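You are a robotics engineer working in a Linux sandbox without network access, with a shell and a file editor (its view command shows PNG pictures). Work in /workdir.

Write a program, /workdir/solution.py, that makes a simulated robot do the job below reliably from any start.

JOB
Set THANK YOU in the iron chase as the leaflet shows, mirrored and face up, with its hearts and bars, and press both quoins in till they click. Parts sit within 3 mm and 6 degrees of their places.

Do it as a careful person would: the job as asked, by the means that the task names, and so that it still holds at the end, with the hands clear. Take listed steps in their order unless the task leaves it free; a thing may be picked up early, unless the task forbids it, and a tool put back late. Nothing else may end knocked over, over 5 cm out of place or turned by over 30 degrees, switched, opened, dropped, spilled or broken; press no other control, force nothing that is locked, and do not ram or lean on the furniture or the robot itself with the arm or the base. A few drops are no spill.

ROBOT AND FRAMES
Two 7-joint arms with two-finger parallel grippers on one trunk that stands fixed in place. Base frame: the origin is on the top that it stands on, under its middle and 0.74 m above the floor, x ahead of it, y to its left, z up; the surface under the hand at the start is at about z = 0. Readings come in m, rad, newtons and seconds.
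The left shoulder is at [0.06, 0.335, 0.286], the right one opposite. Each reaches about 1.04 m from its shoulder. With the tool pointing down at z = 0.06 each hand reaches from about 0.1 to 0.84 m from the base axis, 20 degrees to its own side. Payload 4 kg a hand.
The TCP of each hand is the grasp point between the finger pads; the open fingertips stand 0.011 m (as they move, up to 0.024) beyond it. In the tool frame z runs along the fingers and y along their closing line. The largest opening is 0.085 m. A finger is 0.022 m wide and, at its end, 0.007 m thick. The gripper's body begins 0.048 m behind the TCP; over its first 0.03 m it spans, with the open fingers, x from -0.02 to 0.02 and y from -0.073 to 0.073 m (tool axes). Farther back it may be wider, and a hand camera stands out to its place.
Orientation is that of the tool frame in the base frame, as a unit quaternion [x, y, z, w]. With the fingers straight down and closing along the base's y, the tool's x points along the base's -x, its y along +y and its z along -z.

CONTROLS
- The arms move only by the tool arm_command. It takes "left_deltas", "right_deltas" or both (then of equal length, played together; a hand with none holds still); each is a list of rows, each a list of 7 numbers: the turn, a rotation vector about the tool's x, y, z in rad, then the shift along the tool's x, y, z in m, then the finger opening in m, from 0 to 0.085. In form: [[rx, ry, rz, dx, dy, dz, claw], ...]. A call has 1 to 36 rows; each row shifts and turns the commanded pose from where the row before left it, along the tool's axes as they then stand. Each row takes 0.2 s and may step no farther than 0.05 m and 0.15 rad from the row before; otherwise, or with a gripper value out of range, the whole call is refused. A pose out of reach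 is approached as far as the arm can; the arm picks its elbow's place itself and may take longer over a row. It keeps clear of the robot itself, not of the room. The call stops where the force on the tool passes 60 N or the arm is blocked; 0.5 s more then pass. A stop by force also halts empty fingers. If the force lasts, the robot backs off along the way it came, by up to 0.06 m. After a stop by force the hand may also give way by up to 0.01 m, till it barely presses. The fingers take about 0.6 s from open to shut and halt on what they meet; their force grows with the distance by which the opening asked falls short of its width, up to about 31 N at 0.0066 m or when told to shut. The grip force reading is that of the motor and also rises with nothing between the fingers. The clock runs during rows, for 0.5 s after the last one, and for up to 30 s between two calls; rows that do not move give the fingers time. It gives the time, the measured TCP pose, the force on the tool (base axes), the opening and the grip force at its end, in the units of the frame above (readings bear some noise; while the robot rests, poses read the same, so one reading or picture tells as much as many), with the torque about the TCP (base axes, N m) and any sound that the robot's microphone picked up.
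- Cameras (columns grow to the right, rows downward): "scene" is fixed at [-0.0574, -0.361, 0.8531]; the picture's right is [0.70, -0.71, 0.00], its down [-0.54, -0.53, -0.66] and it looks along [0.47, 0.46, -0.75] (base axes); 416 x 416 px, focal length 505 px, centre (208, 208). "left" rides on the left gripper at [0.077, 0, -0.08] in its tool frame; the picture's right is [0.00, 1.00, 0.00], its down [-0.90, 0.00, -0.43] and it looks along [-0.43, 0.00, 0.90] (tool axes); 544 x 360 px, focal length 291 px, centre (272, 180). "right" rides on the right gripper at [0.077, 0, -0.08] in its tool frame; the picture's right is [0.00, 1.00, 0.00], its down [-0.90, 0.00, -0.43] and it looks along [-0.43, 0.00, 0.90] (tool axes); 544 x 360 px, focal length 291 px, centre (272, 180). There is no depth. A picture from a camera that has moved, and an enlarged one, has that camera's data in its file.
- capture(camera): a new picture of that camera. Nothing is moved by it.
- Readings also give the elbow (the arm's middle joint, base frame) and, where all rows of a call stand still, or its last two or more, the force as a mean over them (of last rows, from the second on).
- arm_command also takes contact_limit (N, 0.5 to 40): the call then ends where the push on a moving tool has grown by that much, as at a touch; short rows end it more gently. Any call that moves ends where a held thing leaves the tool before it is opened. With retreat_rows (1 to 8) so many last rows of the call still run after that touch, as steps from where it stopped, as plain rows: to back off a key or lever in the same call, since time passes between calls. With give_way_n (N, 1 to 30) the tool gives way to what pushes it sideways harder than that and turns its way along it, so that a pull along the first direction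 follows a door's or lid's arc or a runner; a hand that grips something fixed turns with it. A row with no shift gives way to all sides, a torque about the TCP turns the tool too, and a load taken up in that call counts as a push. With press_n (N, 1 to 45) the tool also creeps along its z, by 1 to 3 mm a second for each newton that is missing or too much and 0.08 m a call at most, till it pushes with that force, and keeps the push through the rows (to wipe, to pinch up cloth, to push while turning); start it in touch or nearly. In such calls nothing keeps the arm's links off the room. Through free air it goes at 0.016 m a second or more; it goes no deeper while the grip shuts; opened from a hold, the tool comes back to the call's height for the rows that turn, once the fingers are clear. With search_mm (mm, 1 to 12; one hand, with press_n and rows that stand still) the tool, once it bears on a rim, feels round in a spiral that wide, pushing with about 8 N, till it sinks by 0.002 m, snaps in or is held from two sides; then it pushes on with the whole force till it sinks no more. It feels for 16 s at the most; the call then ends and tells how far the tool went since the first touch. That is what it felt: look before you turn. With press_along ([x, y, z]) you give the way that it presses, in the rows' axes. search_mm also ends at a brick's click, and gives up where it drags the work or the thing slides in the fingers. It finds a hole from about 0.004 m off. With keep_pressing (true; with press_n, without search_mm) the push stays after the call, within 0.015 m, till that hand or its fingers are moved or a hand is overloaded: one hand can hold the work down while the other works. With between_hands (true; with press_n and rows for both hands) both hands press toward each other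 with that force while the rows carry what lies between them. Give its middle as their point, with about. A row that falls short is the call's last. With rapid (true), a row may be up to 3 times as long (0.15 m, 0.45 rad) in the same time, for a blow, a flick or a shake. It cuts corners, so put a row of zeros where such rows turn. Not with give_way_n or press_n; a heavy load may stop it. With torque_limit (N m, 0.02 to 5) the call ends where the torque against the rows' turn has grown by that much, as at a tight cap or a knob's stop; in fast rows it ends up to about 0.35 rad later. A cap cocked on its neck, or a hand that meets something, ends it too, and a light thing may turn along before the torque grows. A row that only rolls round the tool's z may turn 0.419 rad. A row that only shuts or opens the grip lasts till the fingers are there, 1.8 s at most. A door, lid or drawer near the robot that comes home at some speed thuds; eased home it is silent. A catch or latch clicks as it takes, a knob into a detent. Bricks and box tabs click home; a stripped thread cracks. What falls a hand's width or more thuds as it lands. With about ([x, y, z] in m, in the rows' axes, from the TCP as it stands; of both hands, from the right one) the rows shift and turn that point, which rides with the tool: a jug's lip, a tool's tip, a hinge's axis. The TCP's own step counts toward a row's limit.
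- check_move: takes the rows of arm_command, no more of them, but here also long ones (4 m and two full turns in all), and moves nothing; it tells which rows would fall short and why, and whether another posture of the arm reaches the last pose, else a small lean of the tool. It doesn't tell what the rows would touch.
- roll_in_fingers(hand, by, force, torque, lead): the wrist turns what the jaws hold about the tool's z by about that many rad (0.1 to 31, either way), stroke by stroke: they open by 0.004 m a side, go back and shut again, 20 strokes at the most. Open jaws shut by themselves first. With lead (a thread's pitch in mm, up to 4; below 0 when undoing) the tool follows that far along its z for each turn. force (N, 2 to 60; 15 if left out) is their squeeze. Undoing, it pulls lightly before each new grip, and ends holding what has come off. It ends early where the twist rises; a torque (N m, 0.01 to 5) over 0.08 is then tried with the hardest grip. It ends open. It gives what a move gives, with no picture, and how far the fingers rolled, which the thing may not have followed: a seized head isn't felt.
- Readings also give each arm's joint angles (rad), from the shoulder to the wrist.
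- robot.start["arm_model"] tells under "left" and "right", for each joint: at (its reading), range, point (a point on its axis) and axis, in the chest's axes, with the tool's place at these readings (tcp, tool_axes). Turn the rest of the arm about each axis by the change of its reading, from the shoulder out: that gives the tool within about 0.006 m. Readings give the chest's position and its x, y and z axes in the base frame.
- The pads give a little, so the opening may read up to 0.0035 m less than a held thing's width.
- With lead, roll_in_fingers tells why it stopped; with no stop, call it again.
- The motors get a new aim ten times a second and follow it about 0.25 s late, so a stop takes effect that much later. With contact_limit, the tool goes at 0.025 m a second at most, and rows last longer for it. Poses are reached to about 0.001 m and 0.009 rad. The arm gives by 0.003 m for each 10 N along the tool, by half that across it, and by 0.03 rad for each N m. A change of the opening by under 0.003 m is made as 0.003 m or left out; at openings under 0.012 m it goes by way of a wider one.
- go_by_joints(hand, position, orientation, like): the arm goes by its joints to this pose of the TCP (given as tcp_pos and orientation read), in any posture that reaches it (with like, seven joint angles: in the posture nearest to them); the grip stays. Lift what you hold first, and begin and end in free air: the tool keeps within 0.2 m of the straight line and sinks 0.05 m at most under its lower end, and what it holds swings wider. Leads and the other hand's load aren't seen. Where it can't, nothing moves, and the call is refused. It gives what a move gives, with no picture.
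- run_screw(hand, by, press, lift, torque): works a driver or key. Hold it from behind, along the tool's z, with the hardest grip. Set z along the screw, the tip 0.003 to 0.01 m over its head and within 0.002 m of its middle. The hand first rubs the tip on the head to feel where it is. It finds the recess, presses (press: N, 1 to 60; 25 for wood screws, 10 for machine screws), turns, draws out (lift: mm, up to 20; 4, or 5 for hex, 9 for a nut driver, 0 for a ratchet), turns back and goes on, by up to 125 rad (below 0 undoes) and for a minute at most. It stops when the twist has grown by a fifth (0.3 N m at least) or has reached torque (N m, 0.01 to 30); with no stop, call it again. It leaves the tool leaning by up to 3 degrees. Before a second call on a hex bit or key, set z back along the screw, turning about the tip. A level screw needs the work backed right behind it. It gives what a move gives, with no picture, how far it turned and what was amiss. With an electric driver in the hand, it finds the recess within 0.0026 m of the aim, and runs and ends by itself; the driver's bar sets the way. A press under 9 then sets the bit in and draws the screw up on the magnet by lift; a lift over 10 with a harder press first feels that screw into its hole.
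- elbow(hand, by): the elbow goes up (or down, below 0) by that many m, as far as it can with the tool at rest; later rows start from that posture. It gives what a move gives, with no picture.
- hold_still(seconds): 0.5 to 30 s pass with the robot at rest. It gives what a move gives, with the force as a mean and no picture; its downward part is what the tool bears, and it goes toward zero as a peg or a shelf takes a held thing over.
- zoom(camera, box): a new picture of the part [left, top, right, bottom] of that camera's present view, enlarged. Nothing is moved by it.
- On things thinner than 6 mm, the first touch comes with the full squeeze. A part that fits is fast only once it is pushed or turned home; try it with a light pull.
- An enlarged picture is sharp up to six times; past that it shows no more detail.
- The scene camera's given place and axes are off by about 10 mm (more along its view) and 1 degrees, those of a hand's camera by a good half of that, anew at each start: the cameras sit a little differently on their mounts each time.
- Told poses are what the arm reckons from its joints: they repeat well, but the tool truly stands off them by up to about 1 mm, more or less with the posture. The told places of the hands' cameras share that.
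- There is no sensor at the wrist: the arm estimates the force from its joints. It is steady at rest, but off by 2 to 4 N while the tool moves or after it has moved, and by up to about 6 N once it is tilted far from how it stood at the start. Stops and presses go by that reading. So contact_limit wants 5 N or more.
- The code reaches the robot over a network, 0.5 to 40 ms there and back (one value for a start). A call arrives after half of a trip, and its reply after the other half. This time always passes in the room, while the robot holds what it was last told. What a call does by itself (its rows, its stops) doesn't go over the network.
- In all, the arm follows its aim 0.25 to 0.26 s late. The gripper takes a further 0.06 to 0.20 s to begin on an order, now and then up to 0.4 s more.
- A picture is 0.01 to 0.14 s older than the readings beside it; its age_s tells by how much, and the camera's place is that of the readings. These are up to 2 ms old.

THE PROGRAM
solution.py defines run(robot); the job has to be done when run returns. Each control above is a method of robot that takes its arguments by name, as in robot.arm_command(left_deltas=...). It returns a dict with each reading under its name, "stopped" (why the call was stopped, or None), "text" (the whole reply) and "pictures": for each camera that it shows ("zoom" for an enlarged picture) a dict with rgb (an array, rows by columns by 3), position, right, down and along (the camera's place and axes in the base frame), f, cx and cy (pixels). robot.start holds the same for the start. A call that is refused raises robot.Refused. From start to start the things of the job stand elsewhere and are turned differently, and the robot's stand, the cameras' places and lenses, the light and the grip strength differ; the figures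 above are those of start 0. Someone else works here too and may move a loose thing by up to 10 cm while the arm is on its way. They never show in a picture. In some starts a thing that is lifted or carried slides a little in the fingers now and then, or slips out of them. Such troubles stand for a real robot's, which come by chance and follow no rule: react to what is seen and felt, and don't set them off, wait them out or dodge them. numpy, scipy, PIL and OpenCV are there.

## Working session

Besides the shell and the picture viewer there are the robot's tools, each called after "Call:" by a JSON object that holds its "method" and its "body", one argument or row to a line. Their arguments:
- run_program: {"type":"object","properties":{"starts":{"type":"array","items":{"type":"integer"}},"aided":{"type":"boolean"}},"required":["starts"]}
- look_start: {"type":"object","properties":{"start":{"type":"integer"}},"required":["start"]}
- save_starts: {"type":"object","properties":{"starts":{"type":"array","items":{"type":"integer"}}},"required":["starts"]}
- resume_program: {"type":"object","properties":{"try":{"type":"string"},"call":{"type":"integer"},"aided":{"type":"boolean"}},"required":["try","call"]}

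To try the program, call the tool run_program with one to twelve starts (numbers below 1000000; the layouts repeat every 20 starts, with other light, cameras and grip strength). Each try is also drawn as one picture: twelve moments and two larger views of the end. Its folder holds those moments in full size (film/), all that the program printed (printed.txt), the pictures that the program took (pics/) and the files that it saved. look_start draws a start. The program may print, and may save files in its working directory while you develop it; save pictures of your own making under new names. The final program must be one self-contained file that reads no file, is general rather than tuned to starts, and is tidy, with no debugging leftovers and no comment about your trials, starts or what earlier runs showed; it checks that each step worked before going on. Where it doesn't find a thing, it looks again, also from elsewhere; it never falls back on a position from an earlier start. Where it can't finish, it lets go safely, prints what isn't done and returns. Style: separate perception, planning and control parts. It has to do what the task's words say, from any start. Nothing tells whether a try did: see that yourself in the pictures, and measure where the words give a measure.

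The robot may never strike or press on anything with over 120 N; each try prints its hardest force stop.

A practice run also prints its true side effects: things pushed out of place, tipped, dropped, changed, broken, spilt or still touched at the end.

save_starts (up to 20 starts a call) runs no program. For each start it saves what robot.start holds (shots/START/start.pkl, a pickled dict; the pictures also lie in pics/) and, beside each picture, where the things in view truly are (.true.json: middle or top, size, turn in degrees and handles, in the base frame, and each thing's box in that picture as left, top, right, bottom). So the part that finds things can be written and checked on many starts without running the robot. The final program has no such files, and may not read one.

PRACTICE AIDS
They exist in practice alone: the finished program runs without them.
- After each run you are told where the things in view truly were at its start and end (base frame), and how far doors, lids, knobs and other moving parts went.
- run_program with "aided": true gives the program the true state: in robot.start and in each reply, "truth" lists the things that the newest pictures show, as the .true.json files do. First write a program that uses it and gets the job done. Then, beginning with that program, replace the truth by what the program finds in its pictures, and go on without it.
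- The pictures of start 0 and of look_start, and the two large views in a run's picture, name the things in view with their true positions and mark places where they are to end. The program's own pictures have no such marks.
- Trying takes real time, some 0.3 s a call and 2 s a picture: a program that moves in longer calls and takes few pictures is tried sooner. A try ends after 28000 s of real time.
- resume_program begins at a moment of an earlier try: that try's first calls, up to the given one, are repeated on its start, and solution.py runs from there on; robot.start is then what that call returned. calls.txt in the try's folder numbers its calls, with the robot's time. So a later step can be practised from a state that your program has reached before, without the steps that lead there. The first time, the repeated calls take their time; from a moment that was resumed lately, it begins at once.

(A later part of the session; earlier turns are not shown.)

```bash
cd /workdir; awk -F'[][ ]' '$2>=585 && $2<=815 || !/^\[/' runs/038_start66/printed.txt | sed -n '/^\[59/,$p' | sed -e 's/hand out of reach, approached as far as the arm can: //' | cut -c1-150 | head -75
```

```text
[591 795s]   chase 13 side bar least 0.83 worst 0.4 err [-0.4  1.6 -0.6] -0.2 tilt 0
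[594 799s]   plan left final c4.8 lean 20 q [-0.2  0.2  0.1  1.6 -0.   1.4  1.9]
[598 807s] SHORT ["left row 2 (row 2: the arm would meet the robot's body; short by 0.003 m and 0.0 rad)"]
[599 807s]   locate brass quoin 0.95 [ 150. -336.   10.] err [-0.3 -0.3 -0. ] 0.3 tilt 0
[600 807s] CHECK (row 1: the arm would meet the robot's body; short by 0.005 m and 0.0 
[601 807s] CHECK (row 2: the arm would meet the robot's body; short by 0.002 m and 0.08
[602 807s] CHECK (row 1: the arm would meet the robot's body; short by 0.002 m and 0.07
[603 807s] CHECK (row 12: the arm would meet the robot's body; short by 0.004 m and 0.0
[606 814s]   plan right final c5.6 lean 50 q [-0.   0.2  0.3  1.6 -0.1  1.4  1.9]
[610 819s] SHORT ["right row 2 (row 2: the arm would meet the robot's body; short by 0.004 m and 0.0 rad)"]
[611 819s]   locate brass quoin 0.61 [ 150. -337.   10.] err [ 0.4 -0.5 -0. ] 0.6 tilt 0
fill brass quoin: it is not where it was
[612 820s] searched brass quoin None
[648 860s] searched brass quoin None
fill brass quoin: it was not found
[687 903s] searched brass quoin brass quoin 0.97 [ 150. -335.   12.]
[690 907s] CHECK (row 11: the arm would meet the robot's body; short by 0.005 m and 0.0
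[693 911s] CHECK (row 10: the arm would meet the robot's body; short by 0.004 m and 0.0
[694 911s]   plan right STAGE [ 360. -240.   10.] c12.8 lean 40 q [-0.3  0.2  0.   1.6  0.   1.4  1.8]
[699 920s]   locate brass quoin 0.88 [ 150. -335.   10.] err [0.  0.5 0. ] 0.5 tilt 0
[704 930s]   plan right final c6.1 lean 50 q [-0.3  0.2 -0.   1.6  0.   1.4  1.8]
[708 935s] SHORT ["right row 2 (row 2: the arm would meet the robot's body; short by 0.005 m and 0.0 rad)"]
[709 935s]   locate brass quoin 0.69 [ 151. -336.   10.] err [ 0.5  0.5 -0. ] 0.6 tilt 0
[714 944s] CHECK (row 10: the arm would meet the robot's body; short by 0.004 m and 0.0
[715 944s]   plan right STAGE [ 360. -240.   10.] c12.7 lean 40 q [-0.   0.2  0.3  1.6 -0.1  1.4  1.9]
[720 953s]   locate brass quoin 0.88 [ 150. -335.   10.] err [ 0.1  0.9 -0. ] 0.5 tilt 0
[723 958s] CHECK (row 11: the arm would meet the robot's body; short by 0.004 m and 0.0
[726 962s]   plan right final c6.1 lean 50 q [-0.1  0.2  0.3  1.6 -0.   1.4  1.9]
[730 970s]     feel 0.4 [ 0.1  0.1 -0.3] F [ 0.2  1.2 -0.8]
[731 972s]     took brass quoin 0.3
[732 972s] SHORT ["right row 1 (row 1: the arm would meet the robot's body; short by 0.004 m and 0.0 rad)"]
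[732 972s] SHORT by carry_over transfer held [ 158.3 -325.9   71.8] [ -0.1   0.2 -35.1] 0.0 q [0.7 0.9 0.1 2.3 0.1 0.8 0.1] F [ 0.3  0.5 -3.5]
[733 973s] SHORT ["right row 1 (row 1: the arm would meet the robot's body; short by 0.012 m and 0.0 rad)"]
[733 973s] SHORT by carry_over transfer held [ 158.2 -325.7   71.9] [  0.    0.  -35.4] 0.0 q [0.7 0.9 0.1 2.3 0.1 0.8 0.1] F [ 0.4  0.5 -3.8]
fill brass quoin: the right arm fell short
[735 976s]     feel 4.0 [0.2 0.  4. ] F [ 0.3  0.6 -1.5]
[737 978s] SHORT ["right row 1 (row 1: the arm would meet the robot's body; short by 0.005 m and 0.0 rad)"]
[737 978s] SHORT by let_go get_clear empty [ 158.4 -325.7   60. ] [  0.    0.  -24.8] 0.0 q [0.7 0.9 0.1 2.3 0.1 0.8 0.1] F [ 0.7  0.3 -2.6]
fill brass quoin: the right arm fell short
[738 978s] SHORT ["right row 1 (row 1: the arm would meet the robot's body; short by 0.012 m and 0.0 rad)"]
[743 983s] CHECK (row 12: the arm would meet the robot's body; short by 0.041 m and 0.0
[746 987s]   plan right final c7.5 lean 50 q [-0.1  0.2  0.2  1.6 -0.   1.4  1.9]
[750 992s] SHORT ["right row 2 (row 2: the arm would meet the robot's body; short by 0.005 m and 0.0 rad)"]
[751 992s]   locate brass quoin 0.77 [ 153. -336.   10.] err [ 1.5  1.5 -0. ] 0.3 tilt 0
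[754 995s]   plan left final c3.9 lean 30 q [-0.3  0.2 -0.   1.6  0.   1.4  1.8]
[759 1003s]   locate brass quoin 0.88 [ 150. -337.   10.] err [-0.6  0.1 -0. ] 0.2 tilt 0
[760 1003s]   plan left final c3.7 lean 30 q [ 1.2  0.9 -0.1  1.3 -0.6  0.8 -1.6]
[762 1005s] SHORT ["left row 1 (row 1: the arm would meet the robot's body; short by 0.006 m and 0.0 rad)"]
[762 1005s] SHORT by take f empty [ 157.2 -329.8   56.9] [ 1.  -0.3 24.5] 0.01 q [ 1.2  0.9 -0.1  1.3 -0.6  0.8 -1.6] F [-0.3  0.  -1.3]
fill brass quoin: the left arm fell short
[763 1005s] CHECK (row 12: the arm would meet the robot's body; short by 0.003 m and 0.0
[764 1005s]   plan left final c4.6 lean 50 q [ 1.2  0.9 -0.1  1.3 -0.6  0.8 -1.6]
[768 1009s]   locate brass quoin 0.74 [ 150. -338.   10.] err [-1.1 -1.1 -0. ] 0.2 tilt 0
[769 1009s] CHECK (row 12: the arm would meet the robot's body; short by 0.005 m and 0.0
[770 1009s]   plan left final c4.7 lean 50 q [ 0.8  1.  -0.5  1.4 -0.8  0.6 -1.2]
[772 1012s] SHORT ["left row 1 (row 1: the arm would meet the robot's body; short by 0.008 m and 0.0 rad)"]
[772 1012s] SHORT by take f empty [ 158.3 -329.3   51.9] [ 1.2 -0.4 27.2] 0.0 q [ 0.8  1.1 -0.5  1.4 -0.8  0.6 -1.2] F [-0.5 -0.1 -1. ]
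fill brass quoin: the left arm fell short
[775 1017s] CHECK (row 11: the arm would meet the robot's body; short by 0.005 m and 0.0
[776 1017s] CHECK (row 12: the arm would meet the robot's body; short by 0.034 m and 0.0
[777 1017s] CHECK (row 11: the arm would meet the robot's body; short by 0.004 m and 0.0
[778 1017s] CHECK (row 12: the arm would meet the robot's body; short by 0.041 m and 0.0
[779 1017s] CHECK (row 11: the arm would meet the robot's body; short by 0.005 m and 0.0
[782 1020s] CHECK (row 10: the arm would meet the robot's body; short by 0.005 m and 0.0
[785 1023s]   plan left STAGE [ 360. -240.   10.] c13.2 lean 40 q [-0.6  0.2 -0.4  1.6  0.1  1.4  1.7]
[789 1030s]   locate brass quoin 0.88 [ 151. -337.   10.] err [-0.3  0.2 -0. ] 0.2 tilt 0
[790 1030s]   plan left final c4.0 lean 40 q [ 0.7  1.1 -0.8  1.4  0.1  0.6  1.2]
[792 1032s] SHORT ["left row 1 (row 1: the arm would meet the robot's body; short by 0.007 m and 0.0 rad)"]
[792 1032s] SHORT by take f empty [ 157.5 -329.8   53.7] [ 1.1  1.5 24.3] 0.01 q [ 0.7  1.1 -0.8  1.4  0.1  0.6  1.2] F [-0.5 -0.6 -0.1]
fill brass quoin: the left arm fell short
[793 1032s] CHECK (row 14: the arm would meet the robot's body; short by 0.021 m and 0.0
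[794 1032s] CHECK (row 1: the arm would meet the robot's body; short by 0.004 m and 0.0 
[795 1032s]   plan left final c6.2 lean 50 q [ 0.7  1.1 -0.8  1.4  0.1  0.6  1.2]
[796 1034s] SHORT ["left row 1 (row 1: the arm would meet the robot's body; short by 0.002 m and 0.14 rad)"]
[796 1034s] SHORT by look_before_taking fetch empty [ 198.8 -366.1   94.9] [-40.2  37.8 -16.9] 3.14 q [ 0.7  1.1 -0.8  1.4  0.1  0.6  1.2] F [-0.6 -0.
```

```bash
cd /workdir && md5sum solution.py final_v6.py && wc -l src/*.py solution.py && ls runs | tail -20
```

```text
09cab27314fb2df97aac448e21521605  solution.py
09cab27314fb2df97aac448e21521605  final_v6.py
   157 src/a_head.py
   163 src/b_model.py
   301 src/c_vision.py
   355 src/d_find.py
   505 src/e_plan.py
   126 src/f_control.py
   467 src/g_job.py
  2074 solution.py
  4148 total
036_start58
036_start59
036_start60
036_start61
036_start62
037_start63
037_start64
037_start65
037_start66
037_start67
037_start68
037_start69
037_start70
037_start71
037_start72
037_start73
037_start74
038_start66
038_start70
038_start74
```

```bash
cd /workdir && cat src/e_plan.py
```

```text
# ================================================================ planning: the scene, reach and routes

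DOWN = np.diag([-1.0, 1.0, -1.0])
UPPER_ARM, FOREARM, LINK = 0.421, 0.314, 0.09
HOVER = 0.05                    # the hand comes down on everything from this far above it
ROW_TURN = 0.135                # rad a row
SLACK = 0.06                    # rad that a chosen pose leaves to every joint
UNKNOWN_ROOM = [(-2, 0.12), (0.25, 0.272), (0.58, 1)]       # till the leaflet is found: from this x on, up to this z


def column(foot, radius, height):
    """Four boxes that together make an eight-sided column."""
    half = np.array([radius, radius * np.tan(np.pi / 8)])
    return [box_between((*-half, 0), (*half, height), foot.turned(spin(k * np.pi / 4))) for k in range(4)]


class Scene:
    """What is known to stand on the table."""

    def __init__(self, shoulders):
        post = box_between((-0.022, -0.022, 0), (0.022, 0.022, 0.9), Pose(AXES[0] * 0.008, turn([0, -0.15, 0])))
        bracket = box_between((-0.1, -0.028, 0.087), (0.078, 0.028, 0.113))
        self.robot = [post, bracket, *column(level(0, 0, 0), 0.052, 0.087),
                      *(box for shoulder in shoulders for box in column(level(*shoulder[:2], 0), 0.052, 0.2))]
        self.chase = self.leaflet = None
        self.parts, self.lost = [], []              # the loose parts; those that have left their places unseen
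        self.views, self.failed = [], []            # wide views of the table; picks that went wrong
        self.bumps = []                             # where fingertips met something low, such as a tray's rim
        self.filled = {}                            # the part at each slot
        self.jammed, self.locked = set(), set()     # slots whose parts wouldn't be pushed home; whose quoins clicked

    @property
    def leaflet_box(self):
        return box_between((*-LEAFLET / 2, -0.09), (*LEAFLET / 2, 0), self.leaflet)

    @property
    def screens(self):
        return [self.leaflet_box, *self.robot] if self.leaflet else []

    @property
    def iron(self):
        """The chase's plate and walls."""
        inner, outer = CHASE_INSIDE / 2, CHASE_INSIDE / 2 + WALL
        walls = [box_between((*side * low, 0), (*side * outer, WALL_HEIGHT), self.chase) for side in (-1, 1)
                 for low in (np.array([inner[0], -outer[1]]), np.array([-outer[0], inner[1]]))]
        return [box_between((*-CHASE_PLATE / 2, -FLOOR), (*CHASE_PLATE / 2, 0), self.chase), *walls]

    @property
    def known(self):
        return self.parts + list(self.filled.values())

    def obstacles(self, but=None, floor=0.0):
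        """All that the hand must keep off."""
        boxes = [box_between((-2, -2, -1), (2, 2, floor)), *self.robot, *self.bumps]
        if self.leaflet:
            boxes += [self.leaflet_box.grown(8 * MM), *self.iron]
            boxes += [box_between(low, high, self.chase.at_height(0)) for low, high in ROOM]
        else:
            boxes += [box_between((ahead, -2, 0), (2, 2, height)) for ahead, height in UNKNOWN_ROOM]
        return Solid.of(boxes + [part.box for part in self.known if part is not but])

    def admits(self, part):
        """Whether a part could lie so: not within the chase's iron, and on the ground or against something."""
        return (Solid.of([part.box.grown(-2.5 * MM)]).gap(Solid.of(self.iron)) > 0
                and (part.foot < TRAY_RIM + 3 * MM or Solid.of([part.box]).gap(self.obstacles()) < 3 * MM))

    def needs(self, part):
        """Whether the forme would lack one of its kind without this part."""
        others = [other for other in self.known if other.kind is part.kind and other is not part and other.sure > 0.7]
        return len(others) < sum(slot.kind is part.kind for slot in FORME)

    def note_bump(self, tool, opening):
        for tip in finger_boxes(opening)[::2]:
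            corners = tool.out(tip.corners)
            foot = level(*corners.mean(0)[:2], 0, lean_and_yaw(tool)[1])
            if corners[:, 2].min() < TRAY_RIM + 2.5 * MM:
                self.bumps.append(box_between((-PAD / 2, -TIP / 2, 0), (PAD / 2, TIP / 2, TRAY_RIM), foot))

    def over_plate(self, point):
        return np.all(np.abs(self.chase.into(point)[:2]) < CHASE_PLATE / 2)

    def floors_at(self, point):
        """The heights at which a part may rest there."""
        return [FLOOR] if self.over_plate(point) else [0.0, TRAY_FLOOR]

    def home_of(self, slot, part):
        """The slot's pose; of a symmetric part's two, the one that it is nearer to."""
        home = self.chase @ slot.pose
        return home.turned(spin(np.pi)) if part.kind.symmetric and home.R[:, 0] @ part.pose.R[:, 0] < 0 else home

    def misfit(self, slot, part):
        """How the part lies off its slot: the offset in the chase's axes, and the angle."""
        home = self.home_of(slot, part)
        return (part.pose.p - home.p) @ self.chase.R, home.angle_to(part.pose)

    def error(self, slot):
        """How far the slot's part lies off it, as a share of what the job allows.

        The walls keep packed parts from lying too far left or away. A quoin has play across its lane till it clicks.
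        """
        offset, angle = self.misfit(slot, self.filled[slot])
        play = 1.5 * MM * AXES[np.argmin(slot.kind.size[:2]), :2] * (slot not in self.locked)
        off = np.abs(offset[:2]) - play if slot.kind.slotted else offset[:2] * [1, -1]
        return max(length(np.maximum(off, 0)) / TOLERANCE, angle / ANGLE_TOLERANCE)

    def is_near(self, slot, part):
        """Whether the part stands so close to the slot that pushes will bring it home."""
        (x, y, z), angle = self.misfit(slot, part)
        return part.upright and -0.003 < x < 0.022 and -0.016 < y < 0.003 and abs(z) < 0.003 and angle < 0.3

    def best_for(self, slot):
        """The loose part to work on for this slot, if one is known."""
        home = self.chase @ slot.pose
        return max((part for part in self.parts if part.kind is slot.kind), default=None,
                   key=lambda part: min(part.sure, 0.75) - 0.3 * home.apart(part.pose))

    def reject(self, slot):
        """Counts the slot's part as loose again: it has to be lifted out and set anew."""
        self.jammed.add(slot)
        self.update(None, self.filled.pop(slot))

    def lose(self, part):
        """Forgets the part's place. It is sought anew, unless all of its kind are known to be elsewhere."""
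        self.update(part, None)
        if self.needs(part):
            self.lost.append(part)

    def doubt_round(self, pose):
        """Marks the parts near this place as unsure: what fell or was moved there may have shifted them."""
        self.parts = [replace(part, sure=SURE) if part.pose.apart(pose) < 0.07 else part for part in self.parts]

    def update(self, old, new):
        self.parts = [part for part in self.parts if part is not old] + [new] * (new is not None)
        return new


def tool_axes(yaw, pitch=0.0):
    """Fingers down, turned about the upright and then leant about their closing line."""
    return spin(yaw) @ DOWN @ turn([0, pitch, 0])


def lean_and_yaw(tool):
    axis = np.cross(UP, -tool.R[:, 2])
    lean = unit(axis) * np.arctan2(length(axis), -tool.R[2, 2])
    return lean, Pose(tool.p, turn(-lean) @ tool.R @ DOWN).yaw


@lru_cache
def hand_boxes(opening):
    return finger_boxes(opening) + linkage_boxes(opening) + HAND_BODY


def link_between(a, b):
    along = unit(b - a)
    across = unit(np.cross(UP, along))
    axes = np.array([along, across, np.cross(along, across)]).T
    return Box(Pose((a + b) / 2, axes), np.array([length(b - a), LINK, LINK]))


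@dataclass(frozen=True, eq=False)
class Limb:
    """An arm with its elbow up, as far as planning needs it."""
    side: str
    shoulder: np.ndarray

    @property
    def outward(self):
        return np.sign(self.shoulder[1])

    def posture(self, tool):
        """The elbow, the wrist, the joints' angles, and how far (rad) these are from their limits."""
        wrist = tool.out([0, 0, -WRIST])
        reach = wrist - self.shoulder
        span = np.clip(length(reach), 0.2, UPPER_ARM + FOREARM - MM)
        ahead = unit(reach * [1, 1, 0])
        stoop = (np.arccos(unit(reach)[2])
                 - np.arccos((UPPER_ARM ** 2 + span ** 2 - FOREARM ** 2) / (2 * UPPER_ARM * span)))
        elbow = self.shoulder + UPPER_ARM * (np.sin(stoop) * ahead + np.cos(stoop) * UP)
        flex = np.arccos((span ** 2 - UPPER_ARM ** 2 - FOREARM ** 2) / (2 * UPPER_ARM * FOREARM))
        hinge = np.cross(unit(wrist - elbow), tool.R[:, 2])
        bend = np.arccos(np.clip(unit(wrist - elbow) @ tool.R[:, 2], -1, 1))
        twist = np.arctan2(hinge @ tool.R[:, 0], -hinge @ tool.R[:, 1])
        bearing = np.arctan2(ahead[1], ahead[0])
        slack = min(2.0 - abs(bearing), stoop - 0.05, flex - 0.45, 2.45 - flex, 2.05 - bend,
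                    hinge @ np.cross(UP, ahead) - 0.08, 2.8 - abs(twist))
        return elbow, wrist, [-self.outward * bearing, stoop, 0.0, flex, 0.0, bend, -self.outward * twist], slack

    def slack(self, tool):
        return self.posture(tool)[3]

    def awkwardness(self, tool):
        _, _, joints, slack = self.posture(tool)
        return 0.1 * abs(joints[6] - 1) + 2 * max(0.25 - slack, 0) + 3 * max(joints[0] - 1, 0)

    def room(self, tool, hand, obstacles):
        """How far the hand (a solid in the tool's axes) and the links stay from the obstacles."""
        elbow, wrist, _, _ = self.posture(tool)
        links = Solid.of([link_between(self.shoulder, elbow), link_between(elbow, wrist)])
        return min(hand.at(tool).gap(obstacles), links.gap(obstacles))

    def room_down_to(self, tool, opening, obstacles):
        """The same on the way straight down to the pose; below zero if that is out of reach."""
        poses = [tool.shifted(UP * rise) for rise in (0, HOVER, 0.01, 0.022)]
        if min(self.slack(pose) for pose in poses[:2]) < SLACK:
            return -1.0
        hand = Solid.of(hand_boxes(opening))
        room = self.room(tool, hand, obstacles)
        return min(room, *(hand.at(pose).gap(obstacles) for pose in poses[1:])) if room > 0 else room

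    @property
    def rest_pose(self):
        return Pose(self.shoulder * [1, 1, 0] + [0.37, 0.1 * self.outward, 0.33], tool_axes(self.outward * np.pi / 2))


def glide(start, goal, stride, via=None, long_way=False):
    """The poses, a row apart, from start to goal. The tool leans and turns evenly on the way."""
    (lean0, yaw0), (lean1, yaw1) = lean_and_yaw(start), lean_and_yaw(goal)
    swing = wrap(yaw1 - yaw0)
    swing -= long_way * np.sign(swing) * 2 * np.pi
    points = np.array([start.p, goal.p] if via is None else [start.p, via, goal.p])
    runs = np.r_[0, np.cumsum(length(np.diff(points, axis=0)) + 1e-9)]
    rows = int(max(runs[-1] / stride, np.hypot(swing, length(lean1 - lean0)) / ROW_TURN)) + 1
    return [Pose(np.array([np.interp(share * runs[-1], runs, column) for column in points.T]),
                 turn(lean0 + share * (lean1 - lean0)) @ spin(yaw0 + share * swing) @ DOWN)
            for share in np.arange(1, rows + 1) / rows]


def plan_route(limb, start, goal, hand, obstacles, stride):
    """The shortest of a few ways that stays in reach and clear of the obstacles; or None."""
    least_slack = min(limb.slack(start) - 0.02, limb.slack(goal) - 0.02, 0.0)
    least_room = min(0.8 * limb.room(start, hand, obstacles) - MM, 0.8 * limb.room(goal, hand, obstacles), 6 * MM)
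    height = max(start.p[2], goal.p[2])
    vias = product(np.arange(0.15, 0.6, 0.1), np.arange(-0.55, 0.6, 0.1), (height, height + 0.08))
    vias = sorted(map(np.array, vias), key=lambda via: length(via - start.p) + length(via - goal.p))
    for via, long_way in product([None] + vias[:60], (False, True)):
        path = glide(start, goal, stride, via, long_way)
        if (all(limb.slack(pose) > least_slack for pose in path)
                and all(limb.room(pose, hand, obstacles) > least_room for pose in path)):
            return path
    return None


def viewpoints(limb, scene, target, distance, yaw, slant, raised):
    """Tool poses whose camera sees the target, so many rad above the picture's middle; those most as wished first."""
    obstacles, hand = scene.obstacles(), Solid.of(hand_boxes(OPEN))
    changes = product(np.radians(np.arange(-150, 181, 30)), (0, -0.15, 0.15, 0.3, 0.45, -0.3), (1, 0.85, 1.2))
    for swing, nod, scale in sorted(changes, key=lambda c: 0.5 * abs(c[0]) + 2 * abs(c[1]) + 2 * abs(c[2] - 1)):
        axes = tool_axes(yaw + swing, LENS_TILT - raised - slant - nod)
        tool = Pose(target - axes @ LENS.out(turn([raised, 0, 0]) @ UP * distance * scale), axes)
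        if (limb.slack(tool) > SLACK and limb.room(tool, hand, obstacles) > 0.015
                and not any(screen.hides(tool.out(LENS.p), target) for screen in scene.screens)):
            yield tool


# ================================================================ planning: grips, transfers and pushes

LEANS = np.radians([0, *range(10, 61, 10), *range(-10, -61, -10)])
LEAST_ROOM = 0.3 * MM
WIDEST = OPEN - 8 * MM          # of what the fingers can take


@dataclass(frozen=True)
class Method:
    """How a kind of part is brought to its slot. Lengths are in mm."""
    across: int                 # the part's axis along which the fingers close
    tips: float                 # the fingertips' height above its foot
    set_off: tuple = (0, 0)     # where it is set down, seen from its slot: the fingers need that room
    along: float = 0            # how far to the right of its middle it is taken
    push_tips: float = 0        # the fingertips' height when they push it home
    pushes: tuple = ()          # the axes along which they do so. A bar would catch if it slid along a row of blocks


def method_for(kind):
    return {LONG_BAR: Method(1, 5, (16, -5), 48, 9.5, (0, 1)), SIDE_BAR: Method(1, 7, (7, -9), 0, 9.5, (1, 0)),
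            BRASS_QUOIN: Method(0, 13), STEEL_QUOIN: Method(1, 13)}.get(kind, Method(1, 10, (5, -11), 0, 7.5, (1, 0)))


@dataclass(frozen=True, eq=False)
class Pick:
    limb: Limb
    tool: Pose
    width: float                # of the part between the fingers
    opening: float              # with which they come down
    cost: float


@dataclass(frozen=True, eq=False)
class Transfer:
    pick: Pick
    target: Pose                # of the part
    cost: float
    final: bool = False         # into the chase, not to a place on the way


def gripping(part, across, sign, lean, tips, along):
    """The tool closed on that axis of the part, its tips' middle at that height and that far to the side."""
    box, axis = part.box, part.pose.R[:, across]
    sideways = unit(np.cross(axis, UP))
    upward = np.cross(sideways, axis)
    axes = np.array([-sign * sideways, sign * axis, -upward]).T @ turn([0, lean, 0])
    middle = box.pose.p + upward * (part.foot + tips - box.pose.p[2]) + along * sideways
    return Pose(middle - axes[:, 2] * tip_reach(box.size[across]), axes)


def shortfall(room, wished):
    return max(1 - room / wished, 0)


def distinct(options, pick_of):
    """The options by rising cost; of those that take the part with the same arm and the same axes, only the first."""
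    first = {}
    for option in sorted(options, key=lambda option: option.cost):
        first.setdefault((pick_of(option).limb, *pick_of(option).tool.R.round(2).flat), option)
    return list(first.values())


def plan_picks(hands, scene, part, grips):
    """The ways to take the part with these grips (cost, axis, tool). Hands: each limb with its tool's pose."""
    obstacles = scene.obstacles(part, np.clip(part.foot, 0, TRAY_FLOOR))
    for (limb, (now, surcharge)), (cost, across, tool) in product(hands.items(), grips):
        width = part.box.size[across]
        for spare in (16 * MM, 9 * MM, 5 * MM):
            opening = round(min(width + spare, OPEN), 4)
            room = limb.room_down_to(tool, opening, obstacles)
            if room > 2 * MM or room == -1:
                break
        if room > LEAST_ROOM:
            failures = sum(pick.limb is limb and tool.apart(pick.tool) < 0.01 and tool.angle_to(pick.tool) < 0.25
                           for pick in scene.failed)
            cost += (surcharge + limb.awkwardness(tool) + shortfall(room, 4 * MM) + shortfall(spare, 16 * MM)
                     + 0.05 * now.angle_to(tool) + 1.5 * failures)
            yield Pick(limb, tool, width, opening, cost)


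def upright_grips(part, across, tips, alongs):
    """Grips on a part that stays the way up that it is. On a tray the fingertips keep above its rim."""
    top = part.box.corners[:, 2].max() - part.foot - (RELIEF if part.kind.face else 0)
    tips = max(tips, top - 0.022, TRAY_RIM + MM - part.foot if part.foot > TRAY_FLOOR / 2 or part.kind.face else 0)
    for sign, lean, rise, (shift, along) in product((1, -1), LEANS, np.arange(0, 7, 2) * MM, alongs):
        height = tips + rise + 0.25 * PAD * abs(np.sin(lean))
        if height - PAD / 2 * abs(np.sin(lean)) < top - 4 * MM and height < top - 2 * MM:
            cost = 3 * abs(lean) + 0.15 * (rise + abs(shift)) / MM
            yield cost, across, gripping(part, across, sign, lean, height, along + shift)


def rolling_grips(part, across):
    """Grips that stop short of the part's middle, so the fingertips clear the ground whichever way up it is put."""
    half = part.box.pose.p[2] - part.foot
    for sign, lean in product((1, -1), LEANS):
        tool = gripping(part, across, sign, lean, max(half, 2 * half - 0.02), 0.0)
        for short in (4, 6) if half > 8 * MM else (5, 4):
            yield 0.1 * short, across, tool.shifted(-tool.R[:, 2] * short * MM)


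def rolls_left(kind, axes):
    """How many quarter turns about a gripped axis a part with these axes is from standing upright."""
    up = np.argmax(np.abs(axes[2]))
    if up == 2:
        return 0 if axes[2, 2] > 0 else 2
    return 1 if kind.size[1 - up] < WIDEST else 2


def setting_cost(limb, tool, width, obstacles):
    """What it costs to set a part down with the tool there and let go; infinite where that can't be done."""
    room = limb.room_down_to(tool, round(width + 4 * MM, 4), obstacles)
    return limb.awkwardness(tool) + shortfall(room, 1.5 * MM) if room > LEAST_ROOM else np.inf


def direct_transfers(hands, scene, part, slot):
    """The ways to bring the part to its slot with one grip."""
    method, obstacles = method_for(part.kind), scene.obstacles(part)
    target = scene.chase @ slot.pose.shifted(np.r_[method.set_off, 0] * MM)
    for end in (1, -1) if part.kind.symmetric else (1,):
        goal = target.turned(spin(np.pi * (end < 0)))
        alongs = [(shift * MM, end * method.along * MM) for shift in (0, -3, 3)]
        grips = list(upright_grips(part, method.across, method.tips * MM, alongs))
        for pick in plan_picks(hands, scene, part, grips):
            cost = setting_cost(pick.limb, goal @ part.pose.inverse() @ pick.tool, pick.width, obstacles)
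            if cost < np.inf:
                yield Transfer(pick, goal, pick.cost + cost, final=True)


def room_at(spot, size, obstacles):
    """The space that a part of this size and the fingers need at the spot, and how far that is from the obstacles."""
    space = Box(spot.at_height(0.075), np.r_[size[:2] + 0.045, 0.15])
    return space, Solid.of([space]).gap(obstacles, 0.06)


def free_spots(scene, part):
    """Places of bare, even ground with room for a small part and the hand; the handiest first."""
    obstacles, chosen = scene.obstacles(part, -0.05), []
    spots = [level(x, y, 0) for x in np.arange(0.12, 0.56, 0.03) for y in np.arange(-0.42, 0.43, 0.03)]
    rooms = {spot: room_at(spot, BLOCKS["K"].size, obstacles) for spot in spots}
    spots.sort(key=lambda spot: spot.apart(scene.chase) + 0.3 * spot.apart(part.pose) - 3 * rooms[spot][1])
    for spot in spots:
        space, room = rooms[spot]
        apart = all(spot.apart(other) > 0.05 for other in chosen)
        if room > 0 and apart and is_bare(scene.views, space, scene.screens):
            chosen.append(spot)
            yield spot


def resting_places(scene, part, way, spots):
    """The poses at those spots in which the part could lie that way up, each with its spot's rank."""
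    obstacles = scene.obstacles(part, -0.05)
    for (rank, spot), eighth in product(enumerate(spots), range(8)):
        spot = spot.turned(spin(scene.chase.yaw + eighth * np.pi / 4))
        space, room = room_at(spot, np.abs(way) @ part.kind.size, obstacles)
        if room > 0 and is_bare(scene.views, space, scene.screens):
            yield rank, part.at(spot.turned(way)).resting_at(0.0)


def plain_grips(part, across):
    """Grips at the part's middle and toward its ends."""
    play = np.ptp(part.box.corners @ np.cross(part.pose.R[:, across], UP)) / 2 - 7 * MM
    alongs = [(share * 3 * MM, share * play) for share in (0, -0.6, 0.6, -1, 1)]
    return upright_grips(part, across, min(method_for(part.kind).tips, 10) * MM, alongs)


def turnings(part):
    """Each axis on which the part can be gripped, a way up that this can give, and whether that is nearer upright."""
    kind, up = part.kind, part.pose.R[2]
    for across, way in product(np.flatnonzero((kind.size < WIDEST) & (np.abs(up) < 0.6)), CUBE_TURNS):
        rolling = rolls_left(kind, way) < rolls_left(kind, part.pose.R)
        if way[0, across] == 1 and (rolling or way[2] @ up == np.abs(up).max()):
            yield across, way, rolling


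def lean_when(way, part, tool):
    """How far the tool leans when the part that it holds is that way up."""
    return np.arccos(np.clip(-way[2] @ part.pose.R.T @ tool.R[:, 2], -1, 1))


def grips_for(part, across, way, rolling):
    """The grips with which the part can be set down that way up, and the hand stay clear of the ground."""
    rest = part.at(Pose(np.zeros(3), way)).resting_at(0.0).pose @ part.pose.inverse()
    hand = np.vstack([box.corners for box in hand_boxes(round(part.box.size[across], 3))])
    return [(cost + 2 * rolling * lean_when(way, part, tool) ** 4, across, tool)
            for cost, _, tool in (rolling_grips if rolling else plain_grips)(part, across)
            if (rest @ tool).out(hand)[:, 2].min() > LEAST_ROOM]


def next_roll_cost(hands, scene, part):
    """What it costs to take a part that lies so for a turn nearer upright; infinite where that can't be done."""
    grips = [grip for across, way, rolling in turnings(part) if rolling
             for grip in grips_for(part, across, way, rolling)
             if max(lean_when(up, part, grip[2]) for up in (way, part.pose.R)) < 0.9]
    return min((pick.cost for pick in plan_picks(hands, scene, part, grips)), default=np.inf) if grips else 0.0


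def staging_transfers(hands, scene, part):
    """The ways to bring the part to a free spot, to be taken anew there; if it fell over, a turn nearer upright."""
    spots, obstacles = list(islice(free_spots(scene, part), 8)), scene.obstacles(part)
    for across, way, rolling in turnings(part):
        picks = distinct(plan_picks(hands, scene, part, grips_for(part, across, way, rolling)), lambda pick: pick)[:8]
        for rank, goal in resting_places(scene, part, way, spots if picks else []):
            in_vain = goal.pose.apart(part.pose) < 0.02 and goal.pose.angle_to(part.pose) < 0.05
            extra = next_roll_cost(hands, scene, goal) + 0.1 * (rank + goal.pose.angle_to(scene.chase))
            for pick in picks if extra < np.inf else []:
                tool = goal.pose @ part.pose.inverse() @ pick.tool
                cost = pick.cost + extra + setting_cost(pick.limb, tool, pick.width, obstacles)
                if cost < np.inf:
                    cost += 10 * (not rolling) + 5 * in_vain + 3 * shortfall(pick.limb.slack(tool), 0.3)
                    yield Transfer(pick, goal.pose, cost)


def plan_transfers(hands, scene, part, slot):
    """The ways to bring the part on toward its slot, the best first. Without a slot it is laid aside."""
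    if slot and part.upright:
        yield from distinct(direct_transfers(hands, scene, part, slot), lambda transfer: transfer.pick)[:10]
    yield from distinct(staging_transfers(hands, scene, part), lambda transfer: transfer.pick)


@dataclass(frozen=True, eq=False)
class Push:
    """A stroke of the shut fingertips, and where it leaves the part."""
    start: Pose
    end: Pose
    moved: Part


def plan_push(limb, now, scene, part, slot, axis):
    """The best stroke that drives the part to the far wall (axis 1) or the left one (axis 0); or None."""
    way, side = scene.chase.R[:, axis] * (2 * axis - 1), scene.chase.R[:, 1 - axis]
    tips, obstacles = method_for(part.kind).push_tips * MM, scene.obstacles(part)
    home, thick = scene.home_of(slot, part), tips + TIP_LENGTH < part.kind.size[2]
    back, home_back = (min(Part(part.kind, pose).box.corners @ way) for pose in (part.pose, home))
    options = []
    for quarter, shift, run_up in product(range(4), (0, -3, 3, -6, 6), (3, 1.5)):
        lead = (FINGER if thick else TIP) if quarter % 2 != axis else PAD / 2
        middle = Pose(part.pose.p + side * shift * MM, tool_axes(scene.chase.yaw + quarter * np.pi / 2))
        middle = middle.at_height(FLOOR + tips + tip_reach(0))
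        start, stop = (middle.shifted(way * (face - lead - middle.p @ way)) for face in (back - run_up * MM, home_back))
        room = limb.room_down_to(start, 0.0, obstacles)
        if room > LEAST_ROOM:
            last_room = Solid.of(finger_boxes(0.0)).at(stop.shifted(-way * 1.5 * MM)).gap(obstacles)
            cost = (2 * shortfall(room, 4 * MM) + shortfall(last_room, 1.2 * MM) + 0.03 * abs(shift)
                    + 0.5 * (run_up < 3) + 0.2 * now.angle_to(start) + limb.awkwardness(start))
            options.append((cost, start, stop.shifted(way * 2 * MM)))
    if not options:
        return None
    moved = Pose(part.pose.p + way * ((home.p - part.pose.p) @ way), home.R)
    return Push(*min(options, key=lambda option: option[0])[1:], part.at(moved))
```

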